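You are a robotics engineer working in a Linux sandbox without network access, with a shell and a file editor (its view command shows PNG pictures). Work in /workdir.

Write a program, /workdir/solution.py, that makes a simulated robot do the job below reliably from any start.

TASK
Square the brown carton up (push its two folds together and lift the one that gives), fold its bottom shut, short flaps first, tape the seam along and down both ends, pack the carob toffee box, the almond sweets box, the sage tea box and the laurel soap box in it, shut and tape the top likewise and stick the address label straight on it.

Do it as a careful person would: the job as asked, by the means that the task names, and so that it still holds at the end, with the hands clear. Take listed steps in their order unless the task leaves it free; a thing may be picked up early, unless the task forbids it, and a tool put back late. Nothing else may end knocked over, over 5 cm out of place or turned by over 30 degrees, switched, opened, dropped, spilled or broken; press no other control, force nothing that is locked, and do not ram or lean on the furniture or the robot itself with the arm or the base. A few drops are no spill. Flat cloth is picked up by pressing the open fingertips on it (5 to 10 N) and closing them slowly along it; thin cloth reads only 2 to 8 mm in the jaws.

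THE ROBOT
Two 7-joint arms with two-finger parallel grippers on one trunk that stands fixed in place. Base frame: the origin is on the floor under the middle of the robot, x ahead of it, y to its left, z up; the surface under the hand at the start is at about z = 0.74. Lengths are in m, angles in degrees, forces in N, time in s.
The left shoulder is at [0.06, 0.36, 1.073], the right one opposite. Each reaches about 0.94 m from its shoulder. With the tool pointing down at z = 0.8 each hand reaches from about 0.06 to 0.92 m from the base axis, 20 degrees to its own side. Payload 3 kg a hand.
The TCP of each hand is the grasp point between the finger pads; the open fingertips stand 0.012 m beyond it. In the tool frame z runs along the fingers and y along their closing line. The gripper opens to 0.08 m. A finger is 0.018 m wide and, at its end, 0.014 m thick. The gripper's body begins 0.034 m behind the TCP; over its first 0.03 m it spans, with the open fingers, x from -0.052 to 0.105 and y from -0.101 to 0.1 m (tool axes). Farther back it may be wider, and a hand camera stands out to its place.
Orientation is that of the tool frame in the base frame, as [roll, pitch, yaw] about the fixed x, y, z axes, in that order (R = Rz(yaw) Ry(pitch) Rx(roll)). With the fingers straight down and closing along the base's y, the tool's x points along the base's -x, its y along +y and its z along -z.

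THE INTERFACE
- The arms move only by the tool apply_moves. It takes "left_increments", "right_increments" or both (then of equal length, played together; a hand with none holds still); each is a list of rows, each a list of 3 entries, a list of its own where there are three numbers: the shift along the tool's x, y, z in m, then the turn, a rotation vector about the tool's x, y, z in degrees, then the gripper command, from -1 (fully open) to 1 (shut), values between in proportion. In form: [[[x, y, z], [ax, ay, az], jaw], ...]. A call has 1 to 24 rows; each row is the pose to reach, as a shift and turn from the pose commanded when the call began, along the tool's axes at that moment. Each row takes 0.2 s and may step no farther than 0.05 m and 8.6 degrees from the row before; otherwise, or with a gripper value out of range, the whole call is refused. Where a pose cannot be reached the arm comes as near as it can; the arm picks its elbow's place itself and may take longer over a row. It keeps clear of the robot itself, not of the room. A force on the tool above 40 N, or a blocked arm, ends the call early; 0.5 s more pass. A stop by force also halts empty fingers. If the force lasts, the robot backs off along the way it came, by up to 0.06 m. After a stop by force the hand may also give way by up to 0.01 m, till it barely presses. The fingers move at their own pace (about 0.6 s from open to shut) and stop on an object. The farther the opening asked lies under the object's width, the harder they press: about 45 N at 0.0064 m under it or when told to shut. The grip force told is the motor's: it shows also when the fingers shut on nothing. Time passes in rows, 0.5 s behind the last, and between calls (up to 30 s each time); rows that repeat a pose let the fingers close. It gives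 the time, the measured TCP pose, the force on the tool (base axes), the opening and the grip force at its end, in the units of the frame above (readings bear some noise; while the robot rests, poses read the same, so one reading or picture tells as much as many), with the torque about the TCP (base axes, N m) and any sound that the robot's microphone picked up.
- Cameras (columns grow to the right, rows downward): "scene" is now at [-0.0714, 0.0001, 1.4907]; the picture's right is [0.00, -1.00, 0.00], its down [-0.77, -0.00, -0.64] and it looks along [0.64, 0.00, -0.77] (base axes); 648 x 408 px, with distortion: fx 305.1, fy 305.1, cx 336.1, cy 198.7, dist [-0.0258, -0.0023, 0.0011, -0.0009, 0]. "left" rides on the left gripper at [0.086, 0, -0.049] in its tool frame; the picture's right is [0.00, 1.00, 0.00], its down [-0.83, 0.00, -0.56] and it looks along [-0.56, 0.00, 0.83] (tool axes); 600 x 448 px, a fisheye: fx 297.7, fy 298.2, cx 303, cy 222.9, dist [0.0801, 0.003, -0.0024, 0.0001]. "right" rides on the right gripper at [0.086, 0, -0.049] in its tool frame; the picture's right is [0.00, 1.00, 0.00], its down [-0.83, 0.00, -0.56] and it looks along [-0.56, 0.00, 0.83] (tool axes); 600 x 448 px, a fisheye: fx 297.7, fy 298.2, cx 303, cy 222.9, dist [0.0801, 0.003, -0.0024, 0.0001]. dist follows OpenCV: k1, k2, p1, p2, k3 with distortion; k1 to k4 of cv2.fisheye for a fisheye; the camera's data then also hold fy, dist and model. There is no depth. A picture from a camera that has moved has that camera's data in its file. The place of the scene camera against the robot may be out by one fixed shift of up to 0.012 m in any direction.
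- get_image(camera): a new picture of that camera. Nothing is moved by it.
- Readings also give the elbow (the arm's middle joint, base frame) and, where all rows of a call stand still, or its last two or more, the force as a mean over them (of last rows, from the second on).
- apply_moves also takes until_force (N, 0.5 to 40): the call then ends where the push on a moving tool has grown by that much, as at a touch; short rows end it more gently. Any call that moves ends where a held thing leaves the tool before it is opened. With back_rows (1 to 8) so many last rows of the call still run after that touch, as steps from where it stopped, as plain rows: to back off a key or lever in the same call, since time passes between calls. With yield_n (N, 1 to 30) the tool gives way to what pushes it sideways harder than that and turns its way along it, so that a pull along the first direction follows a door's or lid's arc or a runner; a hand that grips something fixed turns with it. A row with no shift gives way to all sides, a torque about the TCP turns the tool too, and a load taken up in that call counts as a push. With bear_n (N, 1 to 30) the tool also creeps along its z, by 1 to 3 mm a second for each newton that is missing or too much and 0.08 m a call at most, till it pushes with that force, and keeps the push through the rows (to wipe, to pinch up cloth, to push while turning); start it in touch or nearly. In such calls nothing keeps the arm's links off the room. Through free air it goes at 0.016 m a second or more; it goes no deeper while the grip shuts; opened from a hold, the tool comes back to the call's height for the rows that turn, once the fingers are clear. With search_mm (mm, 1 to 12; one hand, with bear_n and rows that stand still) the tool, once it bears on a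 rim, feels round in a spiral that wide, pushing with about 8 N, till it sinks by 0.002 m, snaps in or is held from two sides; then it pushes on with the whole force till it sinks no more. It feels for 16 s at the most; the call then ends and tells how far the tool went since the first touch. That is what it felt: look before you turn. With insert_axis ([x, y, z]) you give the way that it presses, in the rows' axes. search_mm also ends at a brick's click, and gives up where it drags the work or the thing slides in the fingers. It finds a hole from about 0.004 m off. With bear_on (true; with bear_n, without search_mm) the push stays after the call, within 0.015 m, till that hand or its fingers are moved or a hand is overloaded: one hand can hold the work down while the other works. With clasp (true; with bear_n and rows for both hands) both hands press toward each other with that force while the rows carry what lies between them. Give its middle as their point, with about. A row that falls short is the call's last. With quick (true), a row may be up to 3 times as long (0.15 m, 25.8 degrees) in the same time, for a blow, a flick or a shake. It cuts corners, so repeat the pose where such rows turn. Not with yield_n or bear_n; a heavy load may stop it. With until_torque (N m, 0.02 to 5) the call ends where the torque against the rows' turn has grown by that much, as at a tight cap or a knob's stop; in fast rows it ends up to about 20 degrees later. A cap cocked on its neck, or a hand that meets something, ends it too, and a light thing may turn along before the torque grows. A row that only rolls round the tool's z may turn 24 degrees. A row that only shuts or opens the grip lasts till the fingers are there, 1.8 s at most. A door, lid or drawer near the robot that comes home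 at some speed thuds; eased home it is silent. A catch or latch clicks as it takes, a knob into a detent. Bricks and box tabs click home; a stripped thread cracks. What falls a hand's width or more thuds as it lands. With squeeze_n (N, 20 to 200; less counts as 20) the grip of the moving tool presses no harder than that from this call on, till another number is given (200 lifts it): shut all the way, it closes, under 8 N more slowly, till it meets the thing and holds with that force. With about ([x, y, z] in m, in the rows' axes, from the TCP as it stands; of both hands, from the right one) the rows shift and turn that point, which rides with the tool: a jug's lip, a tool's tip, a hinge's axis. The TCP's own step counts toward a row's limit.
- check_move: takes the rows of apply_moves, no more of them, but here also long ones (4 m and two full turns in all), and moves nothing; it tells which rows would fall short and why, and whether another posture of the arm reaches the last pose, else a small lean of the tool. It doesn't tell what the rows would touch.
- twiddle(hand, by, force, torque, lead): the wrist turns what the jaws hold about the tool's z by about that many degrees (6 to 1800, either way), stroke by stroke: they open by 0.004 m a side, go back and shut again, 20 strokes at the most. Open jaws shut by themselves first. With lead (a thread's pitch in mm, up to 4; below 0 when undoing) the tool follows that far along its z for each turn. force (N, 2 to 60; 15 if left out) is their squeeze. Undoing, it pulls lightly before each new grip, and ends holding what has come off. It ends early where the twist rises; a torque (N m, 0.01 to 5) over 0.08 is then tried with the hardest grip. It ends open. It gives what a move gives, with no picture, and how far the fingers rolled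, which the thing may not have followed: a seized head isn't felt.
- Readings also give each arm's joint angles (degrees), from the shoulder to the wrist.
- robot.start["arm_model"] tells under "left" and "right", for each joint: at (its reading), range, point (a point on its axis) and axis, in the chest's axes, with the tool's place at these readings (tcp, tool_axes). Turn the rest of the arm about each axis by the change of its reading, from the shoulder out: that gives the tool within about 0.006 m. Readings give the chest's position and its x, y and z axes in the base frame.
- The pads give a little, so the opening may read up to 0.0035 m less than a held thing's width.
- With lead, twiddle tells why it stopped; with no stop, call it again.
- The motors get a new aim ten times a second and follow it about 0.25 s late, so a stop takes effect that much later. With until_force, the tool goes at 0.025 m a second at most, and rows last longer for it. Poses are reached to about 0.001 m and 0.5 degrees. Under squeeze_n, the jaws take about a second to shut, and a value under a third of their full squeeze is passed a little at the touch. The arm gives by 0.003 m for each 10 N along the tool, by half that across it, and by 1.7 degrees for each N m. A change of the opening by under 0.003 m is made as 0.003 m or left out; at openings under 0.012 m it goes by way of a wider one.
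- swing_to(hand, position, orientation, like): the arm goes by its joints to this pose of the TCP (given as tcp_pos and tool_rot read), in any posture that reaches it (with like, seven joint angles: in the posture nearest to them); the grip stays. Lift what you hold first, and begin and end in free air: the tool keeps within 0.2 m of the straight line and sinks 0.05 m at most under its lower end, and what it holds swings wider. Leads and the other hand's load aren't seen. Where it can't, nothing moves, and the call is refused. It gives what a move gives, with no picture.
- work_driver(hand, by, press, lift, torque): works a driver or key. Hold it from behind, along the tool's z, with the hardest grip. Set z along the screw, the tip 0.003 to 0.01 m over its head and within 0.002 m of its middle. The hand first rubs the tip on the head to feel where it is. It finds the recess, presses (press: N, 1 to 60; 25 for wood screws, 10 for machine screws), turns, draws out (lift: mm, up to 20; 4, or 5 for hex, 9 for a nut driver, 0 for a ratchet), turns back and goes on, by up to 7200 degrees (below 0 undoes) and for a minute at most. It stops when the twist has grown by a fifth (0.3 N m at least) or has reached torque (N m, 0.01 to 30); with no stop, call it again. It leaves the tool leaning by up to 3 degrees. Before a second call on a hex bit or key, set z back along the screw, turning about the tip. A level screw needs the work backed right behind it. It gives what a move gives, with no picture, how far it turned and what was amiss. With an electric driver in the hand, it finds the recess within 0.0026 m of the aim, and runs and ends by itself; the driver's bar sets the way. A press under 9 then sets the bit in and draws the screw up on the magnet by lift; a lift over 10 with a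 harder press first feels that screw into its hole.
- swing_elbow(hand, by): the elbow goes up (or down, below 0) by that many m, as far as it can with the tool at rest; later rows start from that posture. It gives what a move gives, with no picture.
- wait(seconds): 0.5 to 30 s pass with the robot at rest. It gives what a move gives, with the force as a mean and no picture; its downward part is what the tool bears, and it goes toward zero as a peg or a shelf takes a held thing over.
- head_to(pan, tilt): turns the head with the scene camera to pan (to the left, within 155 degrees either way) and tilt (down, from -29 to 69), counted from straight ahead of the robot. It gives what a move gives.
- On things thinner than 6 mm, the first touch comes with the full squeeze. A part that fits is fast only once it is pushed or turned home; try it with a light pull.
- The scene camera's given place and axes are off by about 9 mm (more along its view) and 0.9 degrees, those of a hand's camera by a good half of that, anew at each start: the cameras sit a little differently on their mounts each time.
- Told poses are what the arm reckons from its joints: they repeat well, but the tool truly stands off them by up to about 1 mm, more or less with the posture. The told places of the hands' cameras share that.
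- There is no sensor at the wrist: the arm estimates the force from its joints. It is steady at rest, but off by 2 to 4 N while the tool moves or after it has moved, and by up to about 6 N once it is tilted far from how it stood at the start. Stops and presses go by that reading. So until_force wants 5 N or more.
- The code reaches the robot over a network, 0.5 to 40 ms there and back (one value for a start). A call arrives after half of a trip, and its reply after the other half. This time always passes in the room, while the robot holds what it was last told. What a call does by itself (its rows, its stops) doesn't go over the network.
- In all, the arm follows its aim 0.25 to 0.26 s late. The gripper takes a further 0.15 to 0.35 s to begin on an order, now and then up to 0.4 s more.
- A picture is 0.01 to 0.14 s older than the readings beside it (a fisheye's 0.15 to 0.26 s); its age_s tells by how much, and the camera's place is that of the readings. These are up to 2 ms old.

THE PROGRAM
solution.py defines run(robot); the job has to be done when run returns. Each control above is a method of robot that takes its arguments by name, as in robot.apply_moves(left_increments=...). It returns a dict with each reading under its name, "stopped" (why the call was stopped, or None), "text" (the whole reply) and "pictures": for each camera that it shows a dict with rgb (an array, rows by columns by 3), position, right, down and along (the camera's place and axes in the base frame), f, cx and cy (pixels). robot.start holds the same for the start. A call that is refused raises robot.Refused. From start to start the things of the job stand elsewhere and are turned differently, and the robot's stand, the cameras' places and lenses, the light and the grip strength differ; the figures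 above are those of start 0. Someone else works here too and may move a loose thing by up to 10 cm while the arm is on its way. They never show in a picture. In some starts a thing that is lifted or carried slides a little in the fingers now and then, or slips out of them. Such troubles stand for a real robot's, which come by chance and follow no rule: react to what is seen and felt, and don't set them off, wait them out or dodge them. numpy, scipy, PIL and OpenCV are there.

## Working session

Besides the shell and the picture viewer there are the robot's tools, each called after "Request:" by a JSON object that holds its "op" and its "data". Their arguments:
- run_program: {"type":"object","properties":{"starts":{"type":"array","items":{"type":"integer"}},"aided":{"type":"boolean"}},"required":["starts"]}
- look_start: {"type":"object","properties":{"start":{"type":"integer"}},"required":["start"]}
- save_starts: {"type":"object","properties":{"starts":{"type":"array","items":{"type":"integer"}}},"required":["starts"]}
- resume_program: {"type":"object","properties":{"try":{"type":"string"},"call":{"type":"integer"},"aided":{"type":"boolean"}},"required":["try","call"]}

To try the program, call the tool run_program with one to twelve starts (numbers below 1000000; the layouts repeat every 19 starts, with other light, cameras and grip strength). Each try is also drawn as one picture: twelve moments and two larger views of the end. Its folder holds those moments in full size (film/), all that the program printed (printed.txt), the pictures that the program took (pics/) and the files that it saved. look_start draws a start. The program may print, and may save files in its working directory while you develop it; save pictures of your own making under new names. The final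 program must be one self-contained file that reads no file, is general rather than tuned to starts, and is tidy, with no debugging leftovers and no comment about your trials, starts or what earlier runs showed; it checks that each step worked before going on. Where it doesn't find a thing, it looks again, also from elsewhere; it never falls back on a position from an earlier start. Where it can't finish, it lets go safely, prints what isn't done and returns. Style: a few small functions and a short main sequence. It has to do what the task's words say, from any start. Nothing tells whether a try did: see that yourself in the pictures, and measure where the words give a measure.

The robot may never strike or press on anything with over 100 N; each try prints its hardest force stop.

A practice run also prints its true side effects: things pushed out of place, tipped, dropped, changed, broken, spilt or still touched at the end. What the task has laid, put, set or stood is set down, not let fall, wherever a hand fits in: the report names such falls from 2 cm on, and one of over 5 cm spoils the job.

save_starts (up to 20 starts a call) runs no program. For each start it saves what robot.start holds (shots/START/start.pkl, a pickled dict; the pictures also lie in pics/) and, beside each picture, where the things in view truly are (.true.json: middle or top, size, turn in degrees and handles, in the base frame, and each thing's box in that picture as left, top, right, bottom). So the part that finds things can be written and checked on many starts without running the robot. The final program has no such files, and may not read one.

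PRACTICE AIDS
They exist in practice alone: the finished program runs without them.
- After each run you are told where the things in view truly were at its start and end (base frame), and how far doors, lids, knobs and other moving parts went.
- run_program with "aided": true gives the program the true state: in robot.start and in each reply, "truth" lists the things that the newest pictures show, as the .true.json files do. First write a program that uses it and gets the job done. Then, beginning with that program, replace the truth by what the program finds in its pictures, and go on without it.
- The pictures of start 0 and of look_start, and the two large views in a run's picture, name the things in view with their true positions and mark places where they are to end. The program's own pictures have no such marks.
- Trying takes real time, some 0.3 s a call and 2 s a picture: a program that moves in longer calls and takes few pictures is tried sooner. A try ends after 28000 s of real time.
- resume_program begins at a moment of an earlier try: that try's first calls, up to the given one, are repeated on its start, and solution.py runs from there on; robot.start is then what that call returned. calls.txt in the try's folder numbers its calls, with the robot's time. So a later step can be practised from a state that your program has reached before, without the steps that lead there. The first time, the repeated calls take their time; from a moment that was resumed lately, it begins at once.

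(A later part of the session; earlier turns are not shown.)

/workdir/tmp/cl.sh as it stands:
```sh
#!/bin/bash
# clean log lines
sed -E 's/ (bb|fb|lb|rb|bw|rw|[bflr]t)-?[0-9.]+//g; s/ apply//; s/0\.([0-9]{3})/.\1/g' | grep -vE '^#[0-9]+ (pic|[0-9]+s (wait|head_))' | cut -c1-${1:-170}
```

Request:
{"op": "run_program", "data": {"starts": [1,3,6,8,9,11,12,14,15,16,17,18], "aided": true}}

```text
start 1: the program ran to its end; ended at 1125 s after 670 calls; force stops 0; side effects: none; picture: runs/080_start1/film.png
truly, at the start (base frame, m): brown carton middle [0.614, -0.239, 0.742], turned -81.0 degrees; carob toffee box middle [0.423, -0.016, 0.756], turned -120.0 degrees; brown carton inside top [0.575, -0.245, 0.818], turned -81.0 degrees; almond sweets box middle [0.442, 0.165, 0.758], turned -138.0 degrees; sage tea box middle [0.55, -0.044, 0.76], turned -77.0 degrees; laurel soap box middle [0.436, -0.267, 0.755], turned -50.0 degrees; address label middle [0.669, -0.047, 0.815], turned -91.0 degrees; brown carton back bottom flap middle [0.555, -0.4, 0.751], turned to 0.0 degrees (shut 90.0, open 0.0); brown carton back wall middle [0.638, -0.387, 0.751], turned to 178.0 degrees (shut 90.0, open 0.0); label feeder middle [0.695, -0.048, 0.777], turned -91.0 degrees; brown carton front bottom flap middle [0.531, -0.252, 0.742], turned to 0.0 degrees (shut 90.0, open 0.0); red tape gun middle [0.573, -0.595, 0.769], turned -10.0 degrees; brown carton left bottom flap middle [0.531, -0.227, 0.748], turned to 0.0 degrees (shut 90.0, open 0.0); brown carton back top flap middle [0.721, -0.373, 0.751], turned to 0.0 degrees (shut 90.0, open 0.0); brown carton left wall middle [0.61, -0.214, 0.748], turned to 2.0 degrees (shut 90.0, open 0.0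); brown carton front top flap middle [0.697, -0.225, 0.742], turned to 0.0 degrees (shut 90.0, open 0.0)
truly, at the end (base frame, m): brown carton middle [0.459, -0.168, 0.787], turned 26.0 degrees; address label middle [0.481, -0.203, 0.835], turned 117.0 degrees; brown carton back top flap middle [0.515, -0.269, 0.833], turned to 90.0 degrees (shut 90.0, open 0.0); brown carton left top flap middle [0.438, -0.262, 0.829], turned to 89.9 degrees (shut 90.0, open 0.0); brown carton back wall middle [0.532, -0.303, 0.787], turned to 92.5 degrees (shut 90.0, open 0.0); brown carton right top flap middle [0.553, -0.209, 0.829], turned to 89.9 degrees (shut 90.0, open 0.0); brown carton front top flap middle [0.476, -0.202, 0.833], turned to 90.2 degrees (shut 90.0, open 0.0); brown carton left wall middle [0.404, -0.28, 0.787], turned to 87.5 degrees (shut 90.0, open 0.0); brown carton right wall middle [0.587, -0.191, 0.787], turned to 87.5 degrees (shut 90.0, open 0.0); red tape gun middle [0.58, -0.597, 0.769], turned -9.0 degrees
truly, parts that move: brown carton back bottom flap turns from 90 (shut) to 0 (open) degrees: 0 at the start, -45 to 90.3 on the way, 90 at the end; brown carton back wall turns from 90 (shut) to 0 (open) degrees: 178 at the start, 46.5 to 178 on the way, 92.5 at the end; brown carton front bottom flap turns from 90 (shut) to 0 (open) degrees: 0 at the start, -45.2 to 90.3 on the way, 90 at the end; brown carton left bottom flap turns from 90 (shut) to 0 (open) degrees: 0 at the start, -0.4 to 107.9 on the way, 89.7 at the end; brown carton back top flap turns from 90 (shut) to 0 (open) degrees: 0 at the start, -62.8 to 90.1 on the way, 90 at the end; brown carton left wall turns from 90 (shut) to 0 (open) degrees: 2 at the start, 2 to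 133.5 on the way, 87.5 at the end; brown carton front top flap turns from 90 (shut) to 0 (open) degrees: 0 at the start, -64 to 90.3 on the way, 90.2 at the end; brown carton left top flap turns from 90 (shut) to 0 (open) degrees: 0 at the start, 0 to 95.2 on the way, 89.9 at the end
DONE []

start 3: the program ran to its end; ended at 447 s after 237 calls; force stops 1, the hardest at 43 N; side effects: none; picture: runs/080_start3/film.png
truly, at the start (base frame, m): brown carton middle [0.405, -0.175, 0.742], turned -90.0 degrees; carob toffee box middle [0.282, -0.033, 0.756], turned -5.0 degrees; brown carton inside top [0.365, -0.175, 0.818], turned -90.0 degrees; almond sweets box middle [0.29, 0.152, 0.758], turned -76.0 degrees; sage tea box middle [0.442, 0.012, 0.76], turned -52.0 degrees; laurel soap box middle [0.468, 0.212, 0.755], turned -92.0 degrees; address label middle [0.535, 0.08, 0.815], turned -90.0 degrees; brown carton back wall middle [0.405, -0.325, 0.751], turned to 178.0 degrees (shut 90.0, open 0.0); brown carton back top flap middle [0.489, -0.325, 0.751], turned to 0.0 degrees (shut 90.0, open 0.0); brown carton back bottom flap middle [0.321, -0.325, 0.751], turned to 0.0 degrees (shut 90.0, open 0.0); label feeder middle [0.561, 0.08, 0.777], turned -90.0 degrees; brown carton front top flap middle [0.489, -0.175, 0.742], turned to 0.0 degrees (shut 90.0, open 0.0); brown carton left wall middle [0.405, -0.15, 0.748], turned to 2.0 degrees (shut 90.0, open 0.0); brown carton left top flap middle [0.485, -0.15, 0.748], turned to 0.0 degrees (shut 90.0, open 0.0); brown carton front bottom flap middle [0.321, -0.175, 0.742], turned to 0.0 degrees (shut 90.0, open 0.0); brown carton left bottom flap middle [0.325, -0.15, 0.748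], turned to 0.0 degrees (shut 90.0, open 0.0)
truly, at the end (base frame, m): brown carton middle [0.368, -0.078, 0.742], turned -79.0 degrees; carob toffee box middle [0.481, 0.34, 0.756], turned 1.0 degrees; brown carton inside top [0.329, -0.085, 0.818], turned -79.0 degrees; almond sweets box middle [0.339, 0.182, 0.758], turned 180.0 degrees; sage tea box middle [0.62, 0.28, 0.76], turned 180.0 degrees; laurel soap box middle [0.468, 0.212, 0.755], turned -92.0 degrees; address label middle [0.535, 0.08, 0.815], turned -90.0 degrees
truly, parts that move: brown carton back wall turns from 90 (shut) to 0 (open) degrees: 178 at the start, 84.9 to 178 on the way, 143.4 at the end; brown carton back top flap turns from 90 (shut) to 0 (open) degrees: 0 at the start, 0 to 0.2 on the way, 0.2 at the end; brown carton back bottom flap turns from 90 (shut) to 0 (open) degrees: 0 at the start, 0 to 0 on the way, 0 at the end; brown carton front top flap turns from 90 (shut) to 0 (open) degrees: 0 at the start, 0 to 0.2 on the way, 0.1 at the end; brown carton left wall turns from 90 (shut) to 0 (open) degrees: 2 at the start, 2 to 95.1 on the way, 36.6 at the end; brown carton left top flap turns from 90 (shut) to 0 (open) degrees: 0 at the start, 0 to 0 on the way, 0 at the end; brown carton front bottom flap turns from 90 (shut) to 0 (open) degrees: 0 at the start, 0 to 0.3 on the way, 0.3 at the end; brown carton left bottom flap turns from 90 (shut) to 0 (open) degrees: 0 at the start, 0 to 0.4 on the way, 0.3 at the end
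in square_up GivenUp() ['a move was stopped (stopped in row 11 (left hand): the held ', 'a move was stopped (stopped in row 2 (right hand): the force', 'the arms find no way to their next place', 'the arms find no way to their next place', 'the arms find no way to their next place']

start 6: the program ran to its end; ended at 1130 s after 666 calls; force stops 0; side effects: none; picture: runs/080_start6/film.png
truly, at the start (base frame, m): brown carton middle [0.59, -0.213, 0.742], turned -79.0 degrees; carob toffee box middle [0.449, 0.021, 0.756], turned -71.0 degrees; brown carton inside top [0.551, -0.221, 0.818], turned -79.0 degrees; almond sweets box middle [0.53, 0.2, 0.758], turned -133.0 degrees; sage tea box middle [0.613, -0.043, 0.76], turned 147.0 degrees; laurel soap box middle [0.554, 0.068, 0.755], turned -16.0 degrees; address label middle [0.75, -0.031, 0.815], turned -81.0 degrees; brown carton back wall middle [0.618, -0.361, 0.751], turned to 178.0 degrees (shut 90.0, open 0.0); brown carton back bottom flap middle [0.536, -0.376, 0.751], turned to 0.0 degrees (shut 90.0, open 0.0); brown carton back top flap middle [0.7, -0.345, 0.751], turned to 0.0 degrees (shut 90.0, open 0.0); brown carton front bottom flap middle [0.507, -0.229, 0.742], turned to 0.0 degrees (shut 90.0, open 0.0); brown carton left wall middle [0.585, -0.189, 0.748], turned to 2.0 degrees (shut 90.0, open 0.0); brown carton left bottom flap middle [0.506, -0.204, 0.748], turned to 0.0 degrees (shut 90.0, open 0.0); label feeder middle [0.775, -0.027, 0.777], turned -81.0 degrees; brown carton front top flap middle [0.672, -0.198, 0.742], turned to 0.0 degrees (shut 90.0, open 0.0); brown carton left top flap middle [0.663, -0.174, 0.748], turned to 0.0 degrees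 (shut 90.0, open 0.0)
truly, at the end (base frame, m): brown carton middle [0.462, -0.165, 0.787], turned 26.0 degrees; address label middle [0.483, -0.202, 0.835], turned 116.0 degrees; brown carton back top flap middle [0.518, -0.266, 0.833], turned to 90.3 degrees (shut 90.0, open 0.0); brown carton left top flap middle [0.44, -0.259, 0.829], turned to 90.0 degrees (shut 90.0, open 0.0); brown carton back wall middle [0.534, -0.301, 0.787], turned to 92.5 degrees (shut 90.0, open 0.0); brown carton right top flap middle [0.556, -0.207, 0.829], turned to 90.0 degrees (shut 90.0, open 0.0); brown carton front top flap middle [0.479, -0.199, 0.833], turned to 90.3 degrees (shut 90.0, open 0.0); brown carton left wall middle [0.406, -0.277, 0.787], turned to 87.5 degrees (shut 90.0, open 0.0); brown carton right wall middle [0.59, -0.189, 0.787], turned to 87.5 degrees (shut 90.0, open 0.0); red tape gun middle [0.615, -0.625, 0.769], turned -13.0 degrees
truly, parts that move: brown carton back wall turns from 90 (shut) to 0 (open) degrees: 178 at the start, 45.6 to 178 on the way, 92.5 at the end; brown carton back bottom flap turns from 90 (shut) to 0 (open) degrees: 0 at the start, -45.2 to 90.3 on the way, 90 at the end; brown carton back top flap turns from 90 (shut) to 0 (open) degrees: 0 at the start, -74 to 90.3 on the way, 90.3 at the end; brown carton front bottom flap turns from 90 (shut) to 0 (open) degrees: 0 at the start, -45 to 90.3 on the way, 90 at the end; brown carton left wall turns from 90 (shut) to 0 (open) degrees: 2 at the start, 2 to 134.4 on the way, 87.5 at the end; brown carton left bottom flap turns from 90 (shut) to 0 (open) degrees: 0 at the start, -0.2 to 108.2 on the way, 89.7 at the end; brown carton front top flap turns from 90 (shut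) to 0 (open) degrees: 0 at the start, -65.9 to 90.3 on the way, 90.3 at the end; brown carton left top flap turns from 90 (shut) to 0 (open) degrees: 0 at the start, 0 to 95.5 on the way, 90 at the end
DONE ['a move was stopped (stopped in row 7 (right hand): the held ']

start 8: the program did not end by itself; ended at 70 s after 50 calls; force stops 0; side effects: none; picture: runs/080_start8/film.png
truly, at the start (base frame, m): brown carton middle [0.485, -0.14, 0.742], turned -119.0 degrees; carob toffee box middle [0.36, 0.062, 0.756], turned -75.0 degrees; brown carton inside top [0.451, -0.121, 0.818], turned -119.0 degrees; almond sweets box middle [0.424, 0.171, 0.758], turned 0.0 degrees; sage tea box middle [0.429, 0.303, 0.76], turned -130.0 degrees; laurel soap box middle [0.499, 0.069, 0.755], turned -133.0 degrees; address label middle [0.605, 0.061, 0.815], turned -87.0 degrees; brown carton left top flap middle [0.567, -0.157, 0.748], turned to 0.0 degrees (shut 90.0, open 0.0); brown carton front top flap middle [0.558, -0.181, 0.742], turned to 0.0 degrees (shut 90.0, open 0.0); brown carton left wall middle [0.497, -0.118, 0.748], turned to 2.0 degrees (shut 90.0, open 0.0); brown carton back top flap middle [0.485, -0.312, 0.751], turned to 0.0 degrees (shut 90.0, open 0.0); brown carton back wall middle [0.412, -0.271, 0.751], turned to 178.0 degrees (shut 90.0, open 0.0); leaflet middle [0.81, -0.104, 0.873], turned -91.0 degrees; brown carton left bottom flap middle [0.428, -0.079, 0.748], turned to 0.0 degrees (shut 90.0, open 0.0); brown carton front bottom flap middle [0.412, -0.099, 0.742], turned to 0.0 degrees (shut 90.0, open 0.0); brown carton back bottom flap middle [0.339, -0.23, 0.751], turned to 0.0 degrees (shut 90.0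, open 0.0)
truly, at the end (base frame, m): brown carton middle [0.485, -0.14, 0.742], turned -119.0 degrees; carob toffee box middle [0.36, 0.062, 0.756], turned -75.0 degrees; brown carton inside top [0.451, -0.121, 0.818], turned -119.0 degrees; almond sweets box middle [0.424, 0.171, 0.758], turned 0.0 degrees; sage tea box middle [0.429, 0.303, 0.76], turned -130.0 degrees; laurel soap box middle [0.499, 0.069, 0.755], turned -133.0 degrees; address label middle [0.605, 0.061, 0.815], turned -87.0 degrees; red tape gun middle [0.54, -0.532, 0.769], turned -4.0 degrees; brown carton back top flap middle [0.485, -0.312, 0.751], turned to 0.0 degrees (shut 90.0, open 0.0)
truly, parts that move: brown carton left top flap turns from 90 (shut) to 0 (open) degrees: 0 at the start, 0 to 0 on the way, 0 at the end; brown carton front top flap turns from 90 (shut) to 0 (open) degrees: 0 at the start, 0 to 0 on the way, 0 at the end; brown carton left wall turns from 90 (shut) to 0 (open) degrees: 2 at the start, 2 to 2 on the way, 2 at the end; brown carton back top flap turns from 90 (shut) to 0 (open) degrees: 0 at the start, 0 to 0 on the way, 0 at the end; brown carton back wall turns from 90 (shut) to 0 (open) degrees: 178 at the start, 178 to 178 on the way, 178 at the end; brown carton left bottom flap turns from 90 (shut) to 0 (open) degrees: 0 at the start, 0 to 0 on the way, 0 at the end; brown carton front bottom flap turns from 90 (shut) to 0 (open) degrees: 0 at the start, 0 to 0 on the way, 0 at the end; brown carton back bottom flap turns from 90 (shut) to 0 (open) degrees: 0 at the start, 0 to 0 on the way, 0 at the end

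start 9: the program ran to its end; ended at 1156 s after 696 calls; force stops 0; side effects: none; picture: runs/080_start9/film.png
truly, at the start (base frame, m): brown carton middle [0.385, -0.112, 0.742], turned -72.0 degrees; carob toffee box middle [0.375, 0.104, 0.756], turned 130.0 degrees; brown carton inside top [0.348, -0.124, 0.818], turned -72.0 degrees; almond sweets box middle [0.346, 0.261, 0.758], turned -72.0 degrees; sage tea box middle [0.552, 0.095, 0.76], turned 80.0 degrees; laurel soap box middle [0.452, 0.247, 0.755], turned 108.0 degrees; address label middle [0.586, 0.231, 0.815], turned -101.0 degrees; leaflet middle [0.817, -0.207, 0.873], turned -88.0 degrees; label feeder middle [0.612, 0.226, 0.777], turned -101.0 degrees; brown carton back top flap middle [0.512, -0.227, 0.751], turned to 0.0 degrees (shut 90.0, open 0.0); red tape gun middle [0.498, -0.414, 0.769], turned 27.0 degrees; brown carton back wall middle [0.433, -0.254, 0.751], turned to 178.0 degrees (shut 90.0, open 0.0); brown carton front top flap middle [0.465, -0.085, 0.742], turned to 0.0 degrees (shut 90.0, open 0.0); brown carton left top flap middle [0.453, -0.063, 0.748], turned to 0.0 degrees (shut 90.0, open 0.0); brown carton left wall middle [0.377, -0.088, 0.748], turned to 2.0 degrees (shut 90.0, open 0.0); brown carton back bottom flap middle [0.353, -0.28, 0.751], turned to 0.0 degrees (shut 90.0, open 0.0)
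truly, at the end (base frame, m): brown carton middle [0.413, -0.035, 0.787], turned 36.0 degrees; address label middle [0.44, -0.069, 0.835], turned 127.0 degrees; red tape gun middle [0.501, -0.413, 0.769], turned 28.0 degrees; label feeder middle [0.612, 0.226, 0.777], turned -101.0 degrees; brown carton back top flap middle [0.486, -0.124, 0.833], turned to 90.3 degrees (shut 90.0, open 0.0); brown carton left top flap middle [0.409, -0.131, 0.829], turned to 90.0 degrees (shut 90.0, open 0.0); brown carton back wall middle [0.509, -0.155, 0.787], turned to 92.5 degrees (shut 90.0, open 0.0)
truly, parts that move: brown carton back top flap turns from 90 (shut) to 0 (open) degrees: 0 at the start, -66.8 to 90.3 on the way, 90.3 at the end; brown carton back wall turns from 90 (shut) to 0 (open) degrees: 178 at the start, 46.4 to 178 on the way, 92.5 at the end; brown carton front top flap turns from 90 (shut) to 0 (open) degrees: 0 at the start, -65.1 to 90.3 on the way, 90.3 at the end; brown carton left top flap turns from 90 (shut) to 0 (open) degrees: 0 at the start, 0 to 93.4 on the way, 90 at the end; brown carton left wall turns from 90 (shut) to 0 (open) degrees: 2 at the start, 2 to 133.6 on the way, 87.5 at the end; brown carton back bottom flap turns from 90 (shut) to 0 (open) degrees: 0 at the start, -45.3 to 90.3 on the way, 90 at the end; brown carton left bottom flap turns from 90 (shut) to 0 (open) degrees: 0 at the start, 0 to 108.6 on the way, 89.7 at the end; brown carton front bottom flap turns from 90 (shut) to 0 (open) degrees: 0 at the start, -45.4 to 90.3 on the way, 90 at the end
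DONE ['a move was stopped (stopped in row 5 (left hand): the held t']

start 11: the program ran to its end; ended at 1242 s after 732 calls; force stops 1, the hardest at 40 N; side effects: none; picture: runs/080_start11/film.png
truly, at the start (base frame, m): brown carton middle [0.361, -0.209, 0.742], turned -4.0 degrees; carob toffee box middle [0.318, 0.047, 0.756], turned 163.0 degrees; brown carton inside top [0.359, -0.248, 0.818], turned -4.0 degrees; almond sweets box middle [0.304, 0.174, 0.758], turned 144.0 degrees; sage tea box middle [0.423, -0.002, 0.76], turned -170.0 degrees; laurel soap box middle [0.412, 0.171, 0.755], turned -77.0 degrees; address label middle [0.59, 0.021, 0.815], turned -82.0 degrees; label feeder middle [0.616, 0.024, 0.777], turned -82.0 degrees; brown carton back bottom flap middle [0.505, -0.303, 0.751], turned to 0.0 degrees (shut 90.0, open 0.0); red tape gun middle [0.439, -0.521, 0.769], turned 3.0 degrees; brown carton back wall middle [0.511, -0.219, 0.751], turned to 178.0 degrees (shut 90.0, open 0.0); leaflet middle [0.829, -0.227, 0.873], turned -92.0 degrees; brown carton right top flap middle [0.542, -0.141, 0.744], turned to -0.0 degrees (shut 90.0, open 0.0); brown carton back top flap middle [0.517, -0.136, 0.751], turned to 0.0 degrees (shut 90.0, open 0.0); brown carton front bottom flap middle [0.355, -0.292, 0.742], turned to 0.0 degrees (shut 90.0, open 0.0); brown carton left bottom flap middle [0.331, -0.287, 0.748], turned to 0.0 degrees (shut 90.0, open 0.0)
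truly, at the end (base frame, m): brown carton middle [0.422, -0.13, 0.787], turned 35.0 degrees; address label middle [0.497, -0.221, 0.835], turned 125.0 degrees; brown carton back top flap middle [0.493, -0.221, 0.833], turned to 90.3 degrees (shut 90.0, open 0.0); brown carton left top flap middle [0.416, -0.226, 0.829], turned to 90.0 degrees (shut 90.0, open 0.0); brown carton back wall middle [0.515, -0.252, 0.787], turned to 92.5 degrees (shut 90.0, open 0.0); red tape gun middle [0.442, -0.522, 0.769], turned 4.0 degrees; brown carton right top flap middle [0.522, -0.156, 0.829], turned to 90.0 degrees (shut 90.0, open 0.0); brown carton front top flap middle [0.444, -0.161, 0.833], turned to 90.3 degrees (shut 90.0, open 0.0); brown carton left wall middle [0.385, -0.249, 0.787], turned to 87.5 degrees (shut 90.0, open 0.0); label feeder middle [0.615, 0.024, 0.777], turned -82.0 degrees; brown carton right wall middle [0.552, -0.132, 0.787], turned to 87.5 degrees (shut 90.0, open 0.0)
truly, parts that move: brown carton back bottom flap turns from 90 (shut) to 0 (open) degrees: 0 at the start, -45.2 to 90.3 on the way, 90 at the end; brown carton back wall turns from 90 (shut) to 0 (open) degrees: 178 at the start, 45.8 to 178 on the way, 92.5 at the end; brown carton right top flap turns from 90 (shut) to 0 (open) degrees: -0 at the start, -0 to 92 on the way, 90 at the end; brown carton back top flap turns from 90 (shut) to 0 (open) degrees: 0 at the start, -71.9 to 90.3 on the way, 90.3 at the end; brown carton front bottom flap turns from 90 (shut) to 0 (open) degrees: 0 at the start, -45.1 to 90.3 on the way, 90 at the end; brown carton left bottom flap turns from 90 (shut) to 0 (open) degrees: 0 at the start, -0.1 to 106.4 on the way, 89.7 at the end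; brown carton left wall turns from 90 (shut) to 0 (open) degrees: 2 at the start, 2 to 134.2 on the way, 87.5 at the end; brown carton left top flap turns from 90 (shut) to 0 (open) degrees: 0 at the start, 0 to 94 on the way, 90 at the end
DONE ['there is no room for the almond sweets box', 'a move was stopped (stopped in row 4 (right hand): the held ', 'a move was stopped (stopped in row 20 (right hand): the held', 'a move was stopped (stopped in row 1 (right hand): the force', 'a move was stopped (stopped in row 5 (right hand): the held ']

start 12: the program ran to its end; ended at 1247 s after 759 calls; force stops 1, the hardest at 43 N; side effects: none; picture: runs/080_start12/film.png
truly, at the start (base frame, m): brown carton middle [0.587, -0.189, 0.742], turned -70.0 degrees; carob toffee box middle [0.486, 0.011, 0.756], turned -21.0 degrees; brown carton inside top [0.55, -0.202, 0.818], turned -70.0 degrees; almond sweets box middle [0.39, 0.108, 0.758], turned 156.0 degrees; sage tea box middle [0.546, 0.127, 0.76], turned 172.0 degrees; laurel soap box middle [0.657, 0.19, 0.755], turned -46.0 degrees; address label middle [0.684, 0.038, 0.815], turned -104.0 degrees; brown carton back bottom flap middle [0.559, -0.358, 0.751], turned to 0.0 degrees (shut 90.0, open 0.0); brown carton front bottom flap middle [0.508, -0.217, 0.742], turned to 0.0 degrees (shut 90.0, open 0.0); brown carton left bottom flap middle [0.503, -0.192, 0.748], turned to 0.0 degrees (shut 90.0, open 0.0); label feeder middle [0.71, 0.032, 0.777], turned -104.0 degrees; brown carton back wall middle [0.638, -0.33, 0.751], turned to 178.0 degrees (shut 90.0, open 0.0); brown carton left wall middle [0.579, -0.165, 0.748], turned to 2.0 degrees (shut 90.0, open 0.0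); brown carton back top flap middle [0.717, -0.302, 0.751], turned to 0.0 degrees (shut 90.0, open 0.0); brown carton left top flap middle [0.654, -0.138, 0.748], turned to 0.0 degrees (shut 90.0, open 0.0); brown carton front top flap middle [0.666, -0.161, 0.742], turned to 0.0 degrees (shut 90.0, open 0.0)
truly, at the end (base frame, m): brown carton middle [0.401, -0.143, 0.787], turned 43.0 degrees; address label middle [0.484, -0.224, 0.835], turned 133.0 degrees; brown carton back top flap middle [0.484, -0.223, 0.833], turned to 90.3 degrees (shut 90.0, open 0.0); brown carton left top flap middle [0.407, -0.239, 0.829], turned to 89.9 degrees (shut 90.0, open 0.0); brown carton back wall middle [0.509, -0.251, 0.787], turned to 92.5 degrees (shut 90.0, open 0.0); brown carton front top flap middle [0.427, -0.171, 0.833], turned to 90.3 degrees (shut 90.0, open 0.0); brown carton right top flap middle [0.503, -0.155, 0.829], turned to 89.9 degrees (shut 90.0, open 0.0); brown carton left wall middle [0.38, -0.266, 0.787], turned to 87.5 degrees (shut 90.0, open 0.0); label feeder middle [0.71, 0.032, 0.777], turned -104.0 degrees; red tape gun middle [0.641, -0.583, 0.769], turned -10.0 degrees; brown carton right wall middle [0.53, -0.128, 0.787], turned to 87.5 degrees (shut 90.0, open 0.0)
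truly, parts that move: brown carton back bottom flap turns from 90 (shut) to 0 (open) degrees: 0 at the start, -45.5 to 90.3 on the way, 90 at the end; brown carton front bottom flap turns from 90 (shut) to 0 (open) degrees: 0 at the start, -45.3 to 90.3 on the way, 90 at the end; brown carton left bottom flap turns from 90 (shut) to 0 (open) degrees: 0 at the start, -0.2 to 106.7 on the way, 89.7 at the end; brown carton back wall turns from 90 (shut) to 0 (open) degrees: 178 at the start, 46.1 to 178 on the way, 92.5 at the end; brown carton left wall turns from 90 (shut) to 0 (open) degrees: 2 at the start, 2 to 133.9 on the way, 87.5 at the end; brown carton back top flap turns from 90 (shut) to 0 (open) degrees: 0 at the start, -75.7 to 90.3 on the way, 90.3 at the end; brown carton left top flap turns from 90 (shut) to 0 (open) degrees: 0 at the start, 0 to 95 on the way, 89.9 at the end; brown carton front top flap turns from 90 (shut) to 0 (open) degrees: 0 at the start, -64.9 to 90.3 on the way, 90.3 at the end
DONE ['a move was stopped (stopped in row 8 (right hand): the force', 'the tape does not go down the end']

start 14: the program ran to its end; ended at 413 s after 223 calls; force stops 1, the hardest at 40 N; side effects: none; picture: runs/080_start14/film.png
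truly, at the start (base frame, m): brown carton middle [0.35, -0.18, 0.742], turned -91.0 degrees; carob toffee box middle [0.302, -0.003, 0.756], turned 175.0 degrees; brown carton inside top [0.31, -0.179, 0.818], turned -91.0 degrees; almond sweets box middle [0.3, 0.11, 0.758], turned 141.0 degrees; sage tea box middle [0.419, -0.008, 0.76], turned -133.0 degrees; laurel soap box middle [0.436, 0.149, 0.755], turned -95.0 degrees; address label middle [0.547, 0.091, 0.815], turned -108.0 degrees; leaflet middle [0.674, -0.242, 0.873], turned -102.0 degrees; label feeder middle [0.571, 0.083, 0.777], turned -108.0 degrees; brown carton back top flap middle [0.433, -0.33, 0.751], turned to 0.0 degrees (shut 90.0, open 0.0); brown carton front top flap middle [0.434, -0.18, 0.742], turned to 0.0 degrees (shut 90.0, open 0.0); brown carton back wall middle [0.349, -0.329, 0.751], turned to 178.0 degrees (shut 90.0, open 0.0); brown carton left top flap middle [0.43, -0.155, 0.748], turned to 0.0 degrees (shut 90.0, open 0.0); brown carton left wall middle [0.35, -0.154, 0.748], turned to 2.0 degrees (shut 90.0, open 0.0); red tape gun middle [0.473, -0.645, 0.769], turned 10.0 degrees; brown carton back bottom flap middle [0.265, -0.329, 0.751], turned to 0.0 degrees (shut 90.0, open 0.0)
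truly, at the end (base frame, m): brown carton middle [0.406, -0.163, 0.742], turned -93.0 degrees; carob toffee box middle [0.64, 0.3, 0.756], turned 0.0 degrees; brown carton inside top [0.367, -0.161, 0.818], turned -93.0 degrees; almond sweets box middle [0.36, 0.3, 0.758], turned 0.0 degrees; sage tea box middle [0.5, 0.3, 0.76], turned 180.0 degrees; laurel soap box middle [0.436, 0.149, 0.755], turned -95.0 degrees; address label middle [0.547, 0.091, 0.815], turned -108.0 degrees
truly, parts that move: brown carton back top flap turns from 90 (shut) to 0 (open) degrees: 0 at the start, 0 to 0.5 on the way, 0.5 at the end; brown carton front top flap turns from 90 (shut) to 0 (open) degrees: 0 at the start, 0 to 0.1 on the way, 0.1 at the end; brown carton back wall turns from 90 (shut) to 0 (open) degrees: 178 at the start, 85 to 178 on the way, 139.7 at the end; brown carton left top flap turns from 90 (shut) to 0 (open) degrees: 0 at the start, 0 to 0 on the way, 0 at the end; brown carton left wall turns from 90 (shut) to 0 (open) degrees: 2 at the start, 2 to 95 on the way, 40.3 at the end; brown carton back bottom flap turns from 90 (shut) to 0 (open) degrees: 0 at the start, 0 to 0 on the way, 0 at the end; brown carton front bottom flap turns from 90 (shut) to 0 (open) degrees: 0 at the start, 0 to 0.1 on the way, 0.1 at the end; brown carton left bottom flap turns from 90 (shut) to 0 (open) degrees: 0 at the start, 0 to 0.4 on the way, 0.3 at the end
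in square_up GivenUp() ['the sage tea box is not in the hand', 'a move was stopped (stopped in row 3 (right hand): the force', 'the arms find no way to their next place', 'the arms find no way to their next place', 'the arms find no way to their next place']

start 15: the program ran to its end; ended at 1093 s after 641 calls; force stops 1, the hardest at 40 N; side effects: none; picture: runs/080_start15/film.png
truly, at the start (base frame, m): brown carton middle [0.39, -0.27, 0.742], turned -105.0 degrees; carob toffee box middle [0.43, 0.043, 0.756], turned 35.0 degrees; brown carton inside top [0.351, -0.26, 0.818], turned -105.0 degrees; almond sweets box middle [0.3, 0.066, 0.758], turned -98.0 degrees; sage tea box middle [0.474, 0.188, 0.76], turned -8.0 degrees; laurel soap box middle [0.409, -0.061, 0.755], turned 44.0 degrees; address label middle [0.586, -0.063, 0.815], turned -90.0 degrees; label feeder middle [0.612, -0.063, 0.777], turned -90.0 degrees; brown carton back top flap middle [0.432, -0.437, 0.751], turned to 0.0 degrees (shut 90.0, open 0.0); red tape gun middle [0.525, -0.621, 0.769], turned 22.0 degrees; brown carton back wall middle [0.351, -0.415, 0.751], turned to 178.0 degrees (shut 90.0, open 0.0); brown carton front top flap middle [0.47, -0.292, 0.742], turned to 0.0 degrees (shut 90.0, open 0.0); brown carton left top flap middle [0.473, -0.267, 0.748], turned to 0.0 degrees (shut 90.0, open 0.0); brown carton left wall middle [0.396, -0.246, 0.748], turned to 2.0 degrees (shut 90.0, open 0.0); brown carton back bottom flap middle [0.27, -0.393, 0.751], turned to 0.0 degrees (shut 90.0, open 0.0); brown carton left bottom flap middle [0.319, -0.225, 0.748], turned to 0.0 degrees (shut 90.0, open 0.0)
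truly, at the end (base frame, m): brown carton middle [0.424, -0.202, 0.787], turned 34.0 degrees; address label middle [0.452, -0.238, 0.835], turned 122.0 degrees; brown carton back top flap middle [0.491, -0.296, 0.833], turned to 90.2 degrees (shut 90.0, open 0.0); brown carton left top flap middle [0.416, -0.3, 0.829], turned to 89.9 degrees (shut 90.0, open 0.0); brown carton right top flap middle [0.522, -0.23, 0.829], turned to 89.9 degrees (shut 90.0, open 0.0); brown carton front top flap middle [0.446, -0.234, 0.833], turned to 90.3 degrees (shut 90.0, open 0.0); brown carton back wall middle [0.513, -0.328, 0.787], turned to 91.2 degrees (shut 90.0, open 0.0); brown carton left wall middle [0.384, -0.322, 0.787], turned to 88.8 degrees (shut 90.0, open 0.0); brown carton right wall middle [0.553, -0.208, 0.787], turned to 88.8 degrees (shut 90.0, open 0.0); red tape gun middle [0.527, -0.619, 0.769], turned 22.0 degrees; leaflet middle [0.823, -0.364, 0.873], turned -95.0 degrees; label feeder middle [0.612, -0.063, 0.777], turned -90.0 degrees
truly, parts that move: brown carton back top flap turns from 90 (shut) to 0 (open) degrees: 0 at the start, -61 to 90.3 on the way, 90.2 at the end; brown carton back wall turns from 90 (shut) to 0 (open) degrees: 178 at the start, 45.8 to 178 on the way, 91.2 at the end; brown carton front top flap turns from 90 (shut) to 0 (open) degrees: 0 at the start, -65.2 to 90.3 on the way, 90.3 at the end; brown carton left top flap turns from 90 (shut) to 0 (open) degrees: 0 at the start, 0 to 96.7 on the way, 89.9 at the end; brown carton left wall turns from 90 (shut) to 0 (open) degrees: 2 at the start, 2 to 134.2 on the way, 88.8 at the end; brown carton back bottom flap turns from 90 (shut) to 0 (open) degrees: 0 at the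 start, -45.3 to 90.3 on the way, 90 at the end; brown carton left bottom flap turns from 90 (shut) to 0 (open) degrees: 0 at the start, -0.4 to 106.3 on the way, 89.7 at the end; brown carton front bottom flap turns from 90 (shut) to 0 (open) degrees: 0 at the start, -45.1 to 90.3 on the way, 90 at the end
DONE ['a move was stopped (stopped in row 2 (right hand): the force']

start 16: the program ran to its end; ended at 1115 s after 673 calls; force stops 0; side effects: none; picture: runs/080_start16/film.png
truly, at the start (base frame, m): brown carton middle [0.419, -0.182, 0.742], turned 21.0 degrees; carob toffee box middle [0.34, 0.122, 0.756], turned -116.0 degrees; brown carton inside top [0.434, -0.219, 0.818], turned 21.0 degrees; almond sweets box middle [0.372, 0.275, 0.758], turned -60.0 degrees; sage tea box middle [0.535, 0.131, 0.76], turned -4.0 degrees; laurel soap box middle [0.437, 0.084, 0.755], turned 119.0 degrees; address label middle [0.493, 0.287, 0.815], turned -57.0 degrees; brown carton left bottom flap middle [0.425, -0.266, 0.748], turned to 0.0 degrees (shut 90.0, open 0.0); brown carton front bottom flap middle [0.449, -0.26, 0.742], turned to 0.0 degrees (shut 90.0, open 0.0); brown carton left wall middle [0.396, -0.191, 0.748], turned to 2.0 degrees (shut 90.0, open 0.0); brown carton back bottom flap middle [0.589, -0.207, 0.751], turned to 0.0 degrees (shut 90.0, open 0.0); label feeder middle [0.515, 0.301, 0.777], turned -57.0 degrees; brown carton back wall middle [0.56, -0.129, 0.751], turned to 178.0 degrees (shut 90.0, open 0.0); brown carton left top flap middle [0.367, -0.116, 0.748], turned to 0.0 degrees (shut 90.0, open 0.0); brown carton front top flap middle [0.39, -0.104, 0.742], turned to 0.0 degrees (shut 90.0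, open 0.0); red tape gun middle [0.6, -0.468, 0.769], turned -8.0 degrees
truly, at the end (base frame, m): brown carton middle [0.389, -0.093, 0.787], turned 41.0 degrees; address label middle [0.469, -0.176, 0.835], turned 130.0 degrees; label feeder middle [0.515, 0.3, 0.777], turned -57.0 degrees; brown carton back top flap middle [0.469, -0.176, 0.833], turned to 90.3 degrees (shut 90.0, open 0.0); red tape gun middle [0.601, -0.468, 0.769], turned -7.0 degrees; brown carton left top flap middle [0.392, -0.189, 0.829], turned to 90.0 degrees (shut 90.0, open 0.0); brown carton back wall middle [0.494, -0.205, 0.787], turned to 92.6 degrees (shut 90.0, open 0.0); brown carton left wall middle [0.365, -0.215, 0.787], turned to 87.4 degrees (shut 90.0, open 0.0); brown carton right top flap middle [0.491, -0.108, 0.829], turned to 90.0 degrees (shut 90.0, open 0.0); brown carton front top flap middle [0.414, -0.122, 0.833], turned to 90.3 degrees (shut 90.0, open 0.0)
truly, parts that move: brown carton left bottom flap turns from 90 (shut) to 0 (open) degrees: 0 at the start, -0.1 to 107.8 on the way, 89.7 at the end; brown carton front bottom flap turns from 90 (shut) to 0 (open) degrees: 0 at the start, -45.5 to 90.3 on the way, 90 at the end; brown carton left wall turns from 90 (shut) to 0 (open) degrees: 2 at the start, 2 to 133.9 on the way, 87.4 at the end; brown carton back bottom flap turns from 90 (shut) to 0 (open) degrees: 0 at the start, -45.6 to 90.3 on the way, 90 at the end; brown carton back wall turns from 90 (shut) to 0 (open) degrees: 178 at the start, 46.1 to 178 on the way, 92.6 at the end; brown carton left top flap turns from 90 (shut) to 0 (open) degrees: 0 at the start, 0 to 95.6 on the way, 90 at the end; brown carton front top flap turns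 from 90 (shut) to 0 (open) degrees: 0 at the start, -72.5 to 90.3 on the way, 90.3 at the end; brown carton back top flap turns from 90 (shut) to 0 (open) degrees: 0 at the start, -66.8 to 90.3 on the way, 90.3 at the end
DONE ['the hands do not get to the almond sweets box', 'no hand can bring the laurel soap box to its place']

start 17: the program ran to its end; ended at 661 s after 427 calls; force stops 0; side effects: none; picture: runs/080_start17/film.png
truly, at the start (base frame, m): brown carton middle [0.445, -0.275, 0.742], turned -10.0 degrees; carob toffee box middle [0.316, -0.119, 0.756], turned -73.0 degrees; brown carton inside top [0.439, -0.314, 0.818], turned -10.0 degrees; almond sweets box middle [0.314, 0.08, 0.758], turned -41.0 degrees; sage tea box middle [0.409, -0.029, 0.76], turned -81.0 degrees; laurel soap box middle [0.425, 0.098, 0.755], turned 120.0 degrees; address label middle [0.558, -0.043, 0.815], turned -103.0 degrees; brown carton left bottom flap middle [0.407, -0.35, 0.748], turned to 0.0 degrees (shut 90.0, open 0.0); brown carton front bottom flap middle [0.431, -0.358, 0.742], turned to 0.0 degrees (shut 90.0, open 0.0); brown carton back bottom flap middle [0.579, -0.383, 0.751], turned to 0.0 degrees (shut 90.0, open 0.0); brown carton left wall middle [0.421, -0.271, 0.748], turned to 2.0 degrees (shut 90.0, open 0.0); brown carton back wall middle [0.593, -0.301, 0.751], turned to 178.0 degrees (shut 90.0, open 0.0); label feeder middle [0.583, -0.049, 0.777], turned -103.0 degrees; red tape gun middle [0.512, -0.633, 0.769], turned 11.0 degrees; brown carton left top flap middle [0.434, -0.192, 0.748], turned to 0.0 degrees (shut 90.0, open 0.0); brown carton front top flap middle [0.46, -0.193, 0.742], turned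 to 0.0 degrees (shut 90.0, open 0.0)
truly, at the end (base frame, m): brown carton middle [0.399, -0.058, 0.861], turned 174.0 degrees; carob toffee box middle [0.523, 0.179, 0.756], turned -180.0 degrees; brown carton inside top [0.391, -0.135, 0.901], turned 174.0 degrees; almond sweets box middle [0.314, 0.08, 0.758], turned -41.0 degrees; sage tea box middle [0.662, 0.14, 0.76], turned 180.0 degrees; laurel soap box middle [0.425, 0.098, 0.755], turned 120.0 degrees; address label middle [0.558, -0.043, 0.816], turned -103.0 degrees; brown carton back wall middle [0.377, -0.211, 0.861], turned to 92.4 degrees (shut 90.0, open 0.0); brown carton back bottom flap middle [0.381, -0.173, 0.907], turned to 90.3 degrees (shut 90.0, open 0.0); label feeder middle [0.583, -0.049, 0.777], turned -103.0 degrees; brown carton left bottom flap middle [0.452, -0.14, 0.903], turned to 90.0 degrees (shut 90.0, open 0.0); brown carton front bottom flap middle [0.395, -0.096, 0.907], turned to 90.3 degrees (shut 90.0, open 0.0); red tape gun middle [0.325, -0.246, 0.767], turned -15.0 degrees; brown carton left wall middle [0.49, -0.145, 0.861], turned to 87.6 degrees (shut 90.0, open 0.0); brown carton right bottom flap middle [0.325, -0.129, 0.903], turned to 90.0 degrees (shut 90.0, open 0.0); brown carton back top flap middle [0.378, -0.209, 0.778], turned to 1.6 degrees (shut 90.0, open 0.0)
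truly, parts that move: brown carton left bottom flap turns from 90 (shut) to 0 (open) degrees: 0 at the start, -0.3 to 106.2 on the way, 90 at the end; brown carton front bottom flap turns from 90 (shut) to 0 (open) degrees: 0 at the start, -44.3 to 90.3 on the way, 90.3 at the end; brown carton back bottom flap turns from 90 (shut) to 0 (open) degrees: 0 at the start, -45.1 to 90.3 on the way, 90.3 at the end; brown carton left wall turns from 90 (shut) to 0 (open) degrees: 2 at the start, 2 to 134 on the way, 87.6 at the end; brown carton back wall turns from 90 (shut) to 0 (open) degrees: 178 at the start, 46 to 178 on the way, 92.4 at the end; brown carton left top flap turns from 90 (shut) to 0 (open) degrees: 0 at the start, 0 to 0.4 on the way, 0.3 at the end; brown carton front top flap turns from 90 (shut) to 0 (open) degrees: 0 at the start, -0.8 to 1.7 on the way, 1.2 at the end; brown carton back top flap turns from 90 (shut) to 0 (open) degrees: 0 at the start, 0 to 6.4 on the way, 1.6 at the end
in return_gun GivenUp() ['a move was stopped (stopped in row 12 (right hand): the held', 'the tape gun is nowhere to be seen', 'the tape gun is nowhere to be seen', 'the tape gun is nowhere to be seen']

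start 18: the program ran to its end; ended at 1123 s after 677 calls; force stops 0; side effects: none; picture: runs/080_start18/film.png
truly, at the start (base frame, m): brown carton middle [0.532, -0.261, 0.742], turned -42.0 degrees; carob toffee box middle [0.454, -0.063, 0.756], turned -156.0 degrees; brown carton inside top [0.506, -0.29, 0.818], turned -42.0 degrees; almond sweets box middle [0.413, 0.045, 0.758], turned 173.0 degrees; sage tea box middle [0.566, -0.042, 0.76], turned -150.0 degrees; laurel soap box middle [0.522, 0.07, 0.755], turned -30.0 degrees; address label middle [0.695, 0.067, 0.815], turned -116.0 degrees; label feeder middle [0.718, 0.055, 0.777], turned -116.0 degrees; brown carton left bottom flap middle [0.46, -0.303, 0.748], turned to 0.0 degrees (shut 90.0, open 0.0); brown carton front bottom flap middle [0.476, -0.323, 0.742], turned to 0.0 degrees (shut 90.0, open 0.0); brown carton left wall middle [0.514, -0.244, 0.748], turned to 2.0 degrees (shut 90.0, open 0.0); brown carton back bottom flap middle [0.587, -0.424, 0.751], turned to 0.0 degrees (shut 90.0, open 0.0); brown carton left top flap middle [0.568, -0.185, 0.748], turned to 0.0 degrees (shut 90.0, open 0.0); brown carton back wall middle [0.643, -0.362, 0.751], turned to 178.0 degrees (shut 90.0, open 0.0); brown carton front top flap middle [0.589, -0.199, 0.742], turned to 0.0 degrees (shut 90.0, open 0.0); brown carton back top flap middle [0.7, -0.3, 0.751], turned to 0.0 degrees (shut 90.0, open 0.0)
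truly, at the end (base frame, m): brown carton middle [0.414, -0.127, 0.787], turned 39.0 degrees; address label middle [0.491, -0.211, 0.835], turned 130.0 degrees; brown carton back top flap middle [0.492, -0.212, 0.833], turned to 90.3 degrees (shut 90.0, open 0.0); brown carton left top flap middle [0.415, -0.223, 0.829], turned to 90.0 degrees (shut 90.0, open 0.0); brown carton back wall middle [0.517, -0.241, 0.787], turned to 92.6 degrees (shut 90.0, open 0.0); brown carton front top flap middle [0.438, -0.156, 0.833], turned to 90.3 degrees (shut 90.0, open 0.0); brown carton right top flap middle [0.516, -0.145, 0.829], turned to 90.0 degrees (shut 90.0, open 0.0); brown carton left wall middle [0.387, -0.249, 0.787], turned to 87.4 degrees (shut 90.0, open 0.0); red tape gun middle [0.554, -0.569, 0.769], turned 9.0 degrees
truly, parts that move: brown carton left bottom flap turns from 90 (shut) to 0 (open) degrees: 0 at the start, -0.2 to 107.3 on the way, 89.7 at the end; brown carton front bottom flap turns from 90 (shut) to 0 (open) degrees: 0 at the start, -45 to 90.3 on the way, 90 at the end; brown carton left wall turns from 90 (shut) to 0 (open) degrees: 2 at the start, 2 to 133.6 on the way, 87.4 at the end; brown carton back bottom flap turns from 90 (shut) to 0 (open) degrees: 0 at the start, -45.1 to 90.3 on the way, 90 at the end; brown carton left top flap turns from 90 (shut) to 0 (open) degrees: 0 at the start, 0 to 96.3 on the way, 90 at the end; brown carton back wall turns from 90 (shut) to 0 (open) degrees: 178 at the start, 46.4 to 178 on the way, 92.6 at the end; brown carton front top flap turns from 90 (shut) to 0 (open) degrees: 0 at the start, -60 to 90.3 on the way, 90.3 at the end; brown carton back top flap turns from 90 (shut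) to 0 (open) degrees: 0 at the start, -66.2 to 90.3 on the way, 90.3 at the end
DONE ['a move was stopped (stopped in row 4 (left hand): the held t']
```

```bash
cd /workdir; for s in 8; do echo == $s; cat runs/080_start$s/printed.txt | tail -20; cat runs/080_start$s/log.txt | tmp/cl.sh 200 | tail -20; done
```

```text
== 8
#36 50s R[.439 .154 .940] F[0.2 -2.6 0.4] w80 lw2.0
  ready 0 / 1 3.59 r0l0 0s
#39 54s R[.439 .152 1.000] F[-2.1 1.0 -0.8] w80 lw2.0
  ready 0 / 1 3.61 l0r0 0s
#42 61s R[.480 -.459 1.163] F[-1.0 -0.3 -0.4] w80
#43 61s L[.480 .460 1.161] F[0.6 0.2 -0.9] w80
  ready 0 / 1 3.64 r0l0 1s
  mounts [2 1 0][ 0.1  0.2 -0.1] [3 -3 2][-0.1  0.1  0.3] [2 5 -7][-0.2  0.  -0.3]
#45 65s R[.480 -.461 1.161] F[-0.6 0.9 0.7] w80
#46 66s L[.480 .460 1.160] F[0.4 0.7 -0.9] w80
  ready 0 / 1 3.64 r0l0 1s
  note leafle (.715,-.155,-2) 
  note label (.603,.062,5) err[-2 1] 1.9
  note tape g (.537,-.523,-5) err[-3 9] -1.0
  note carob  (.360,.062,105) err[-0 -0] 0.2
  note almond (.424,.171,-180) err[-0 -0] 0.1
  note sage t (.428,.301,51) err[-1 -2] 0.7
  note laurel (.498,.070,51) err[-1 1] 4.0
STEP 1 choose_places call 48 t 66.8
#49 69s R[.480 -.461 1.160] F[-0.6 0.9 0.7] w0
```

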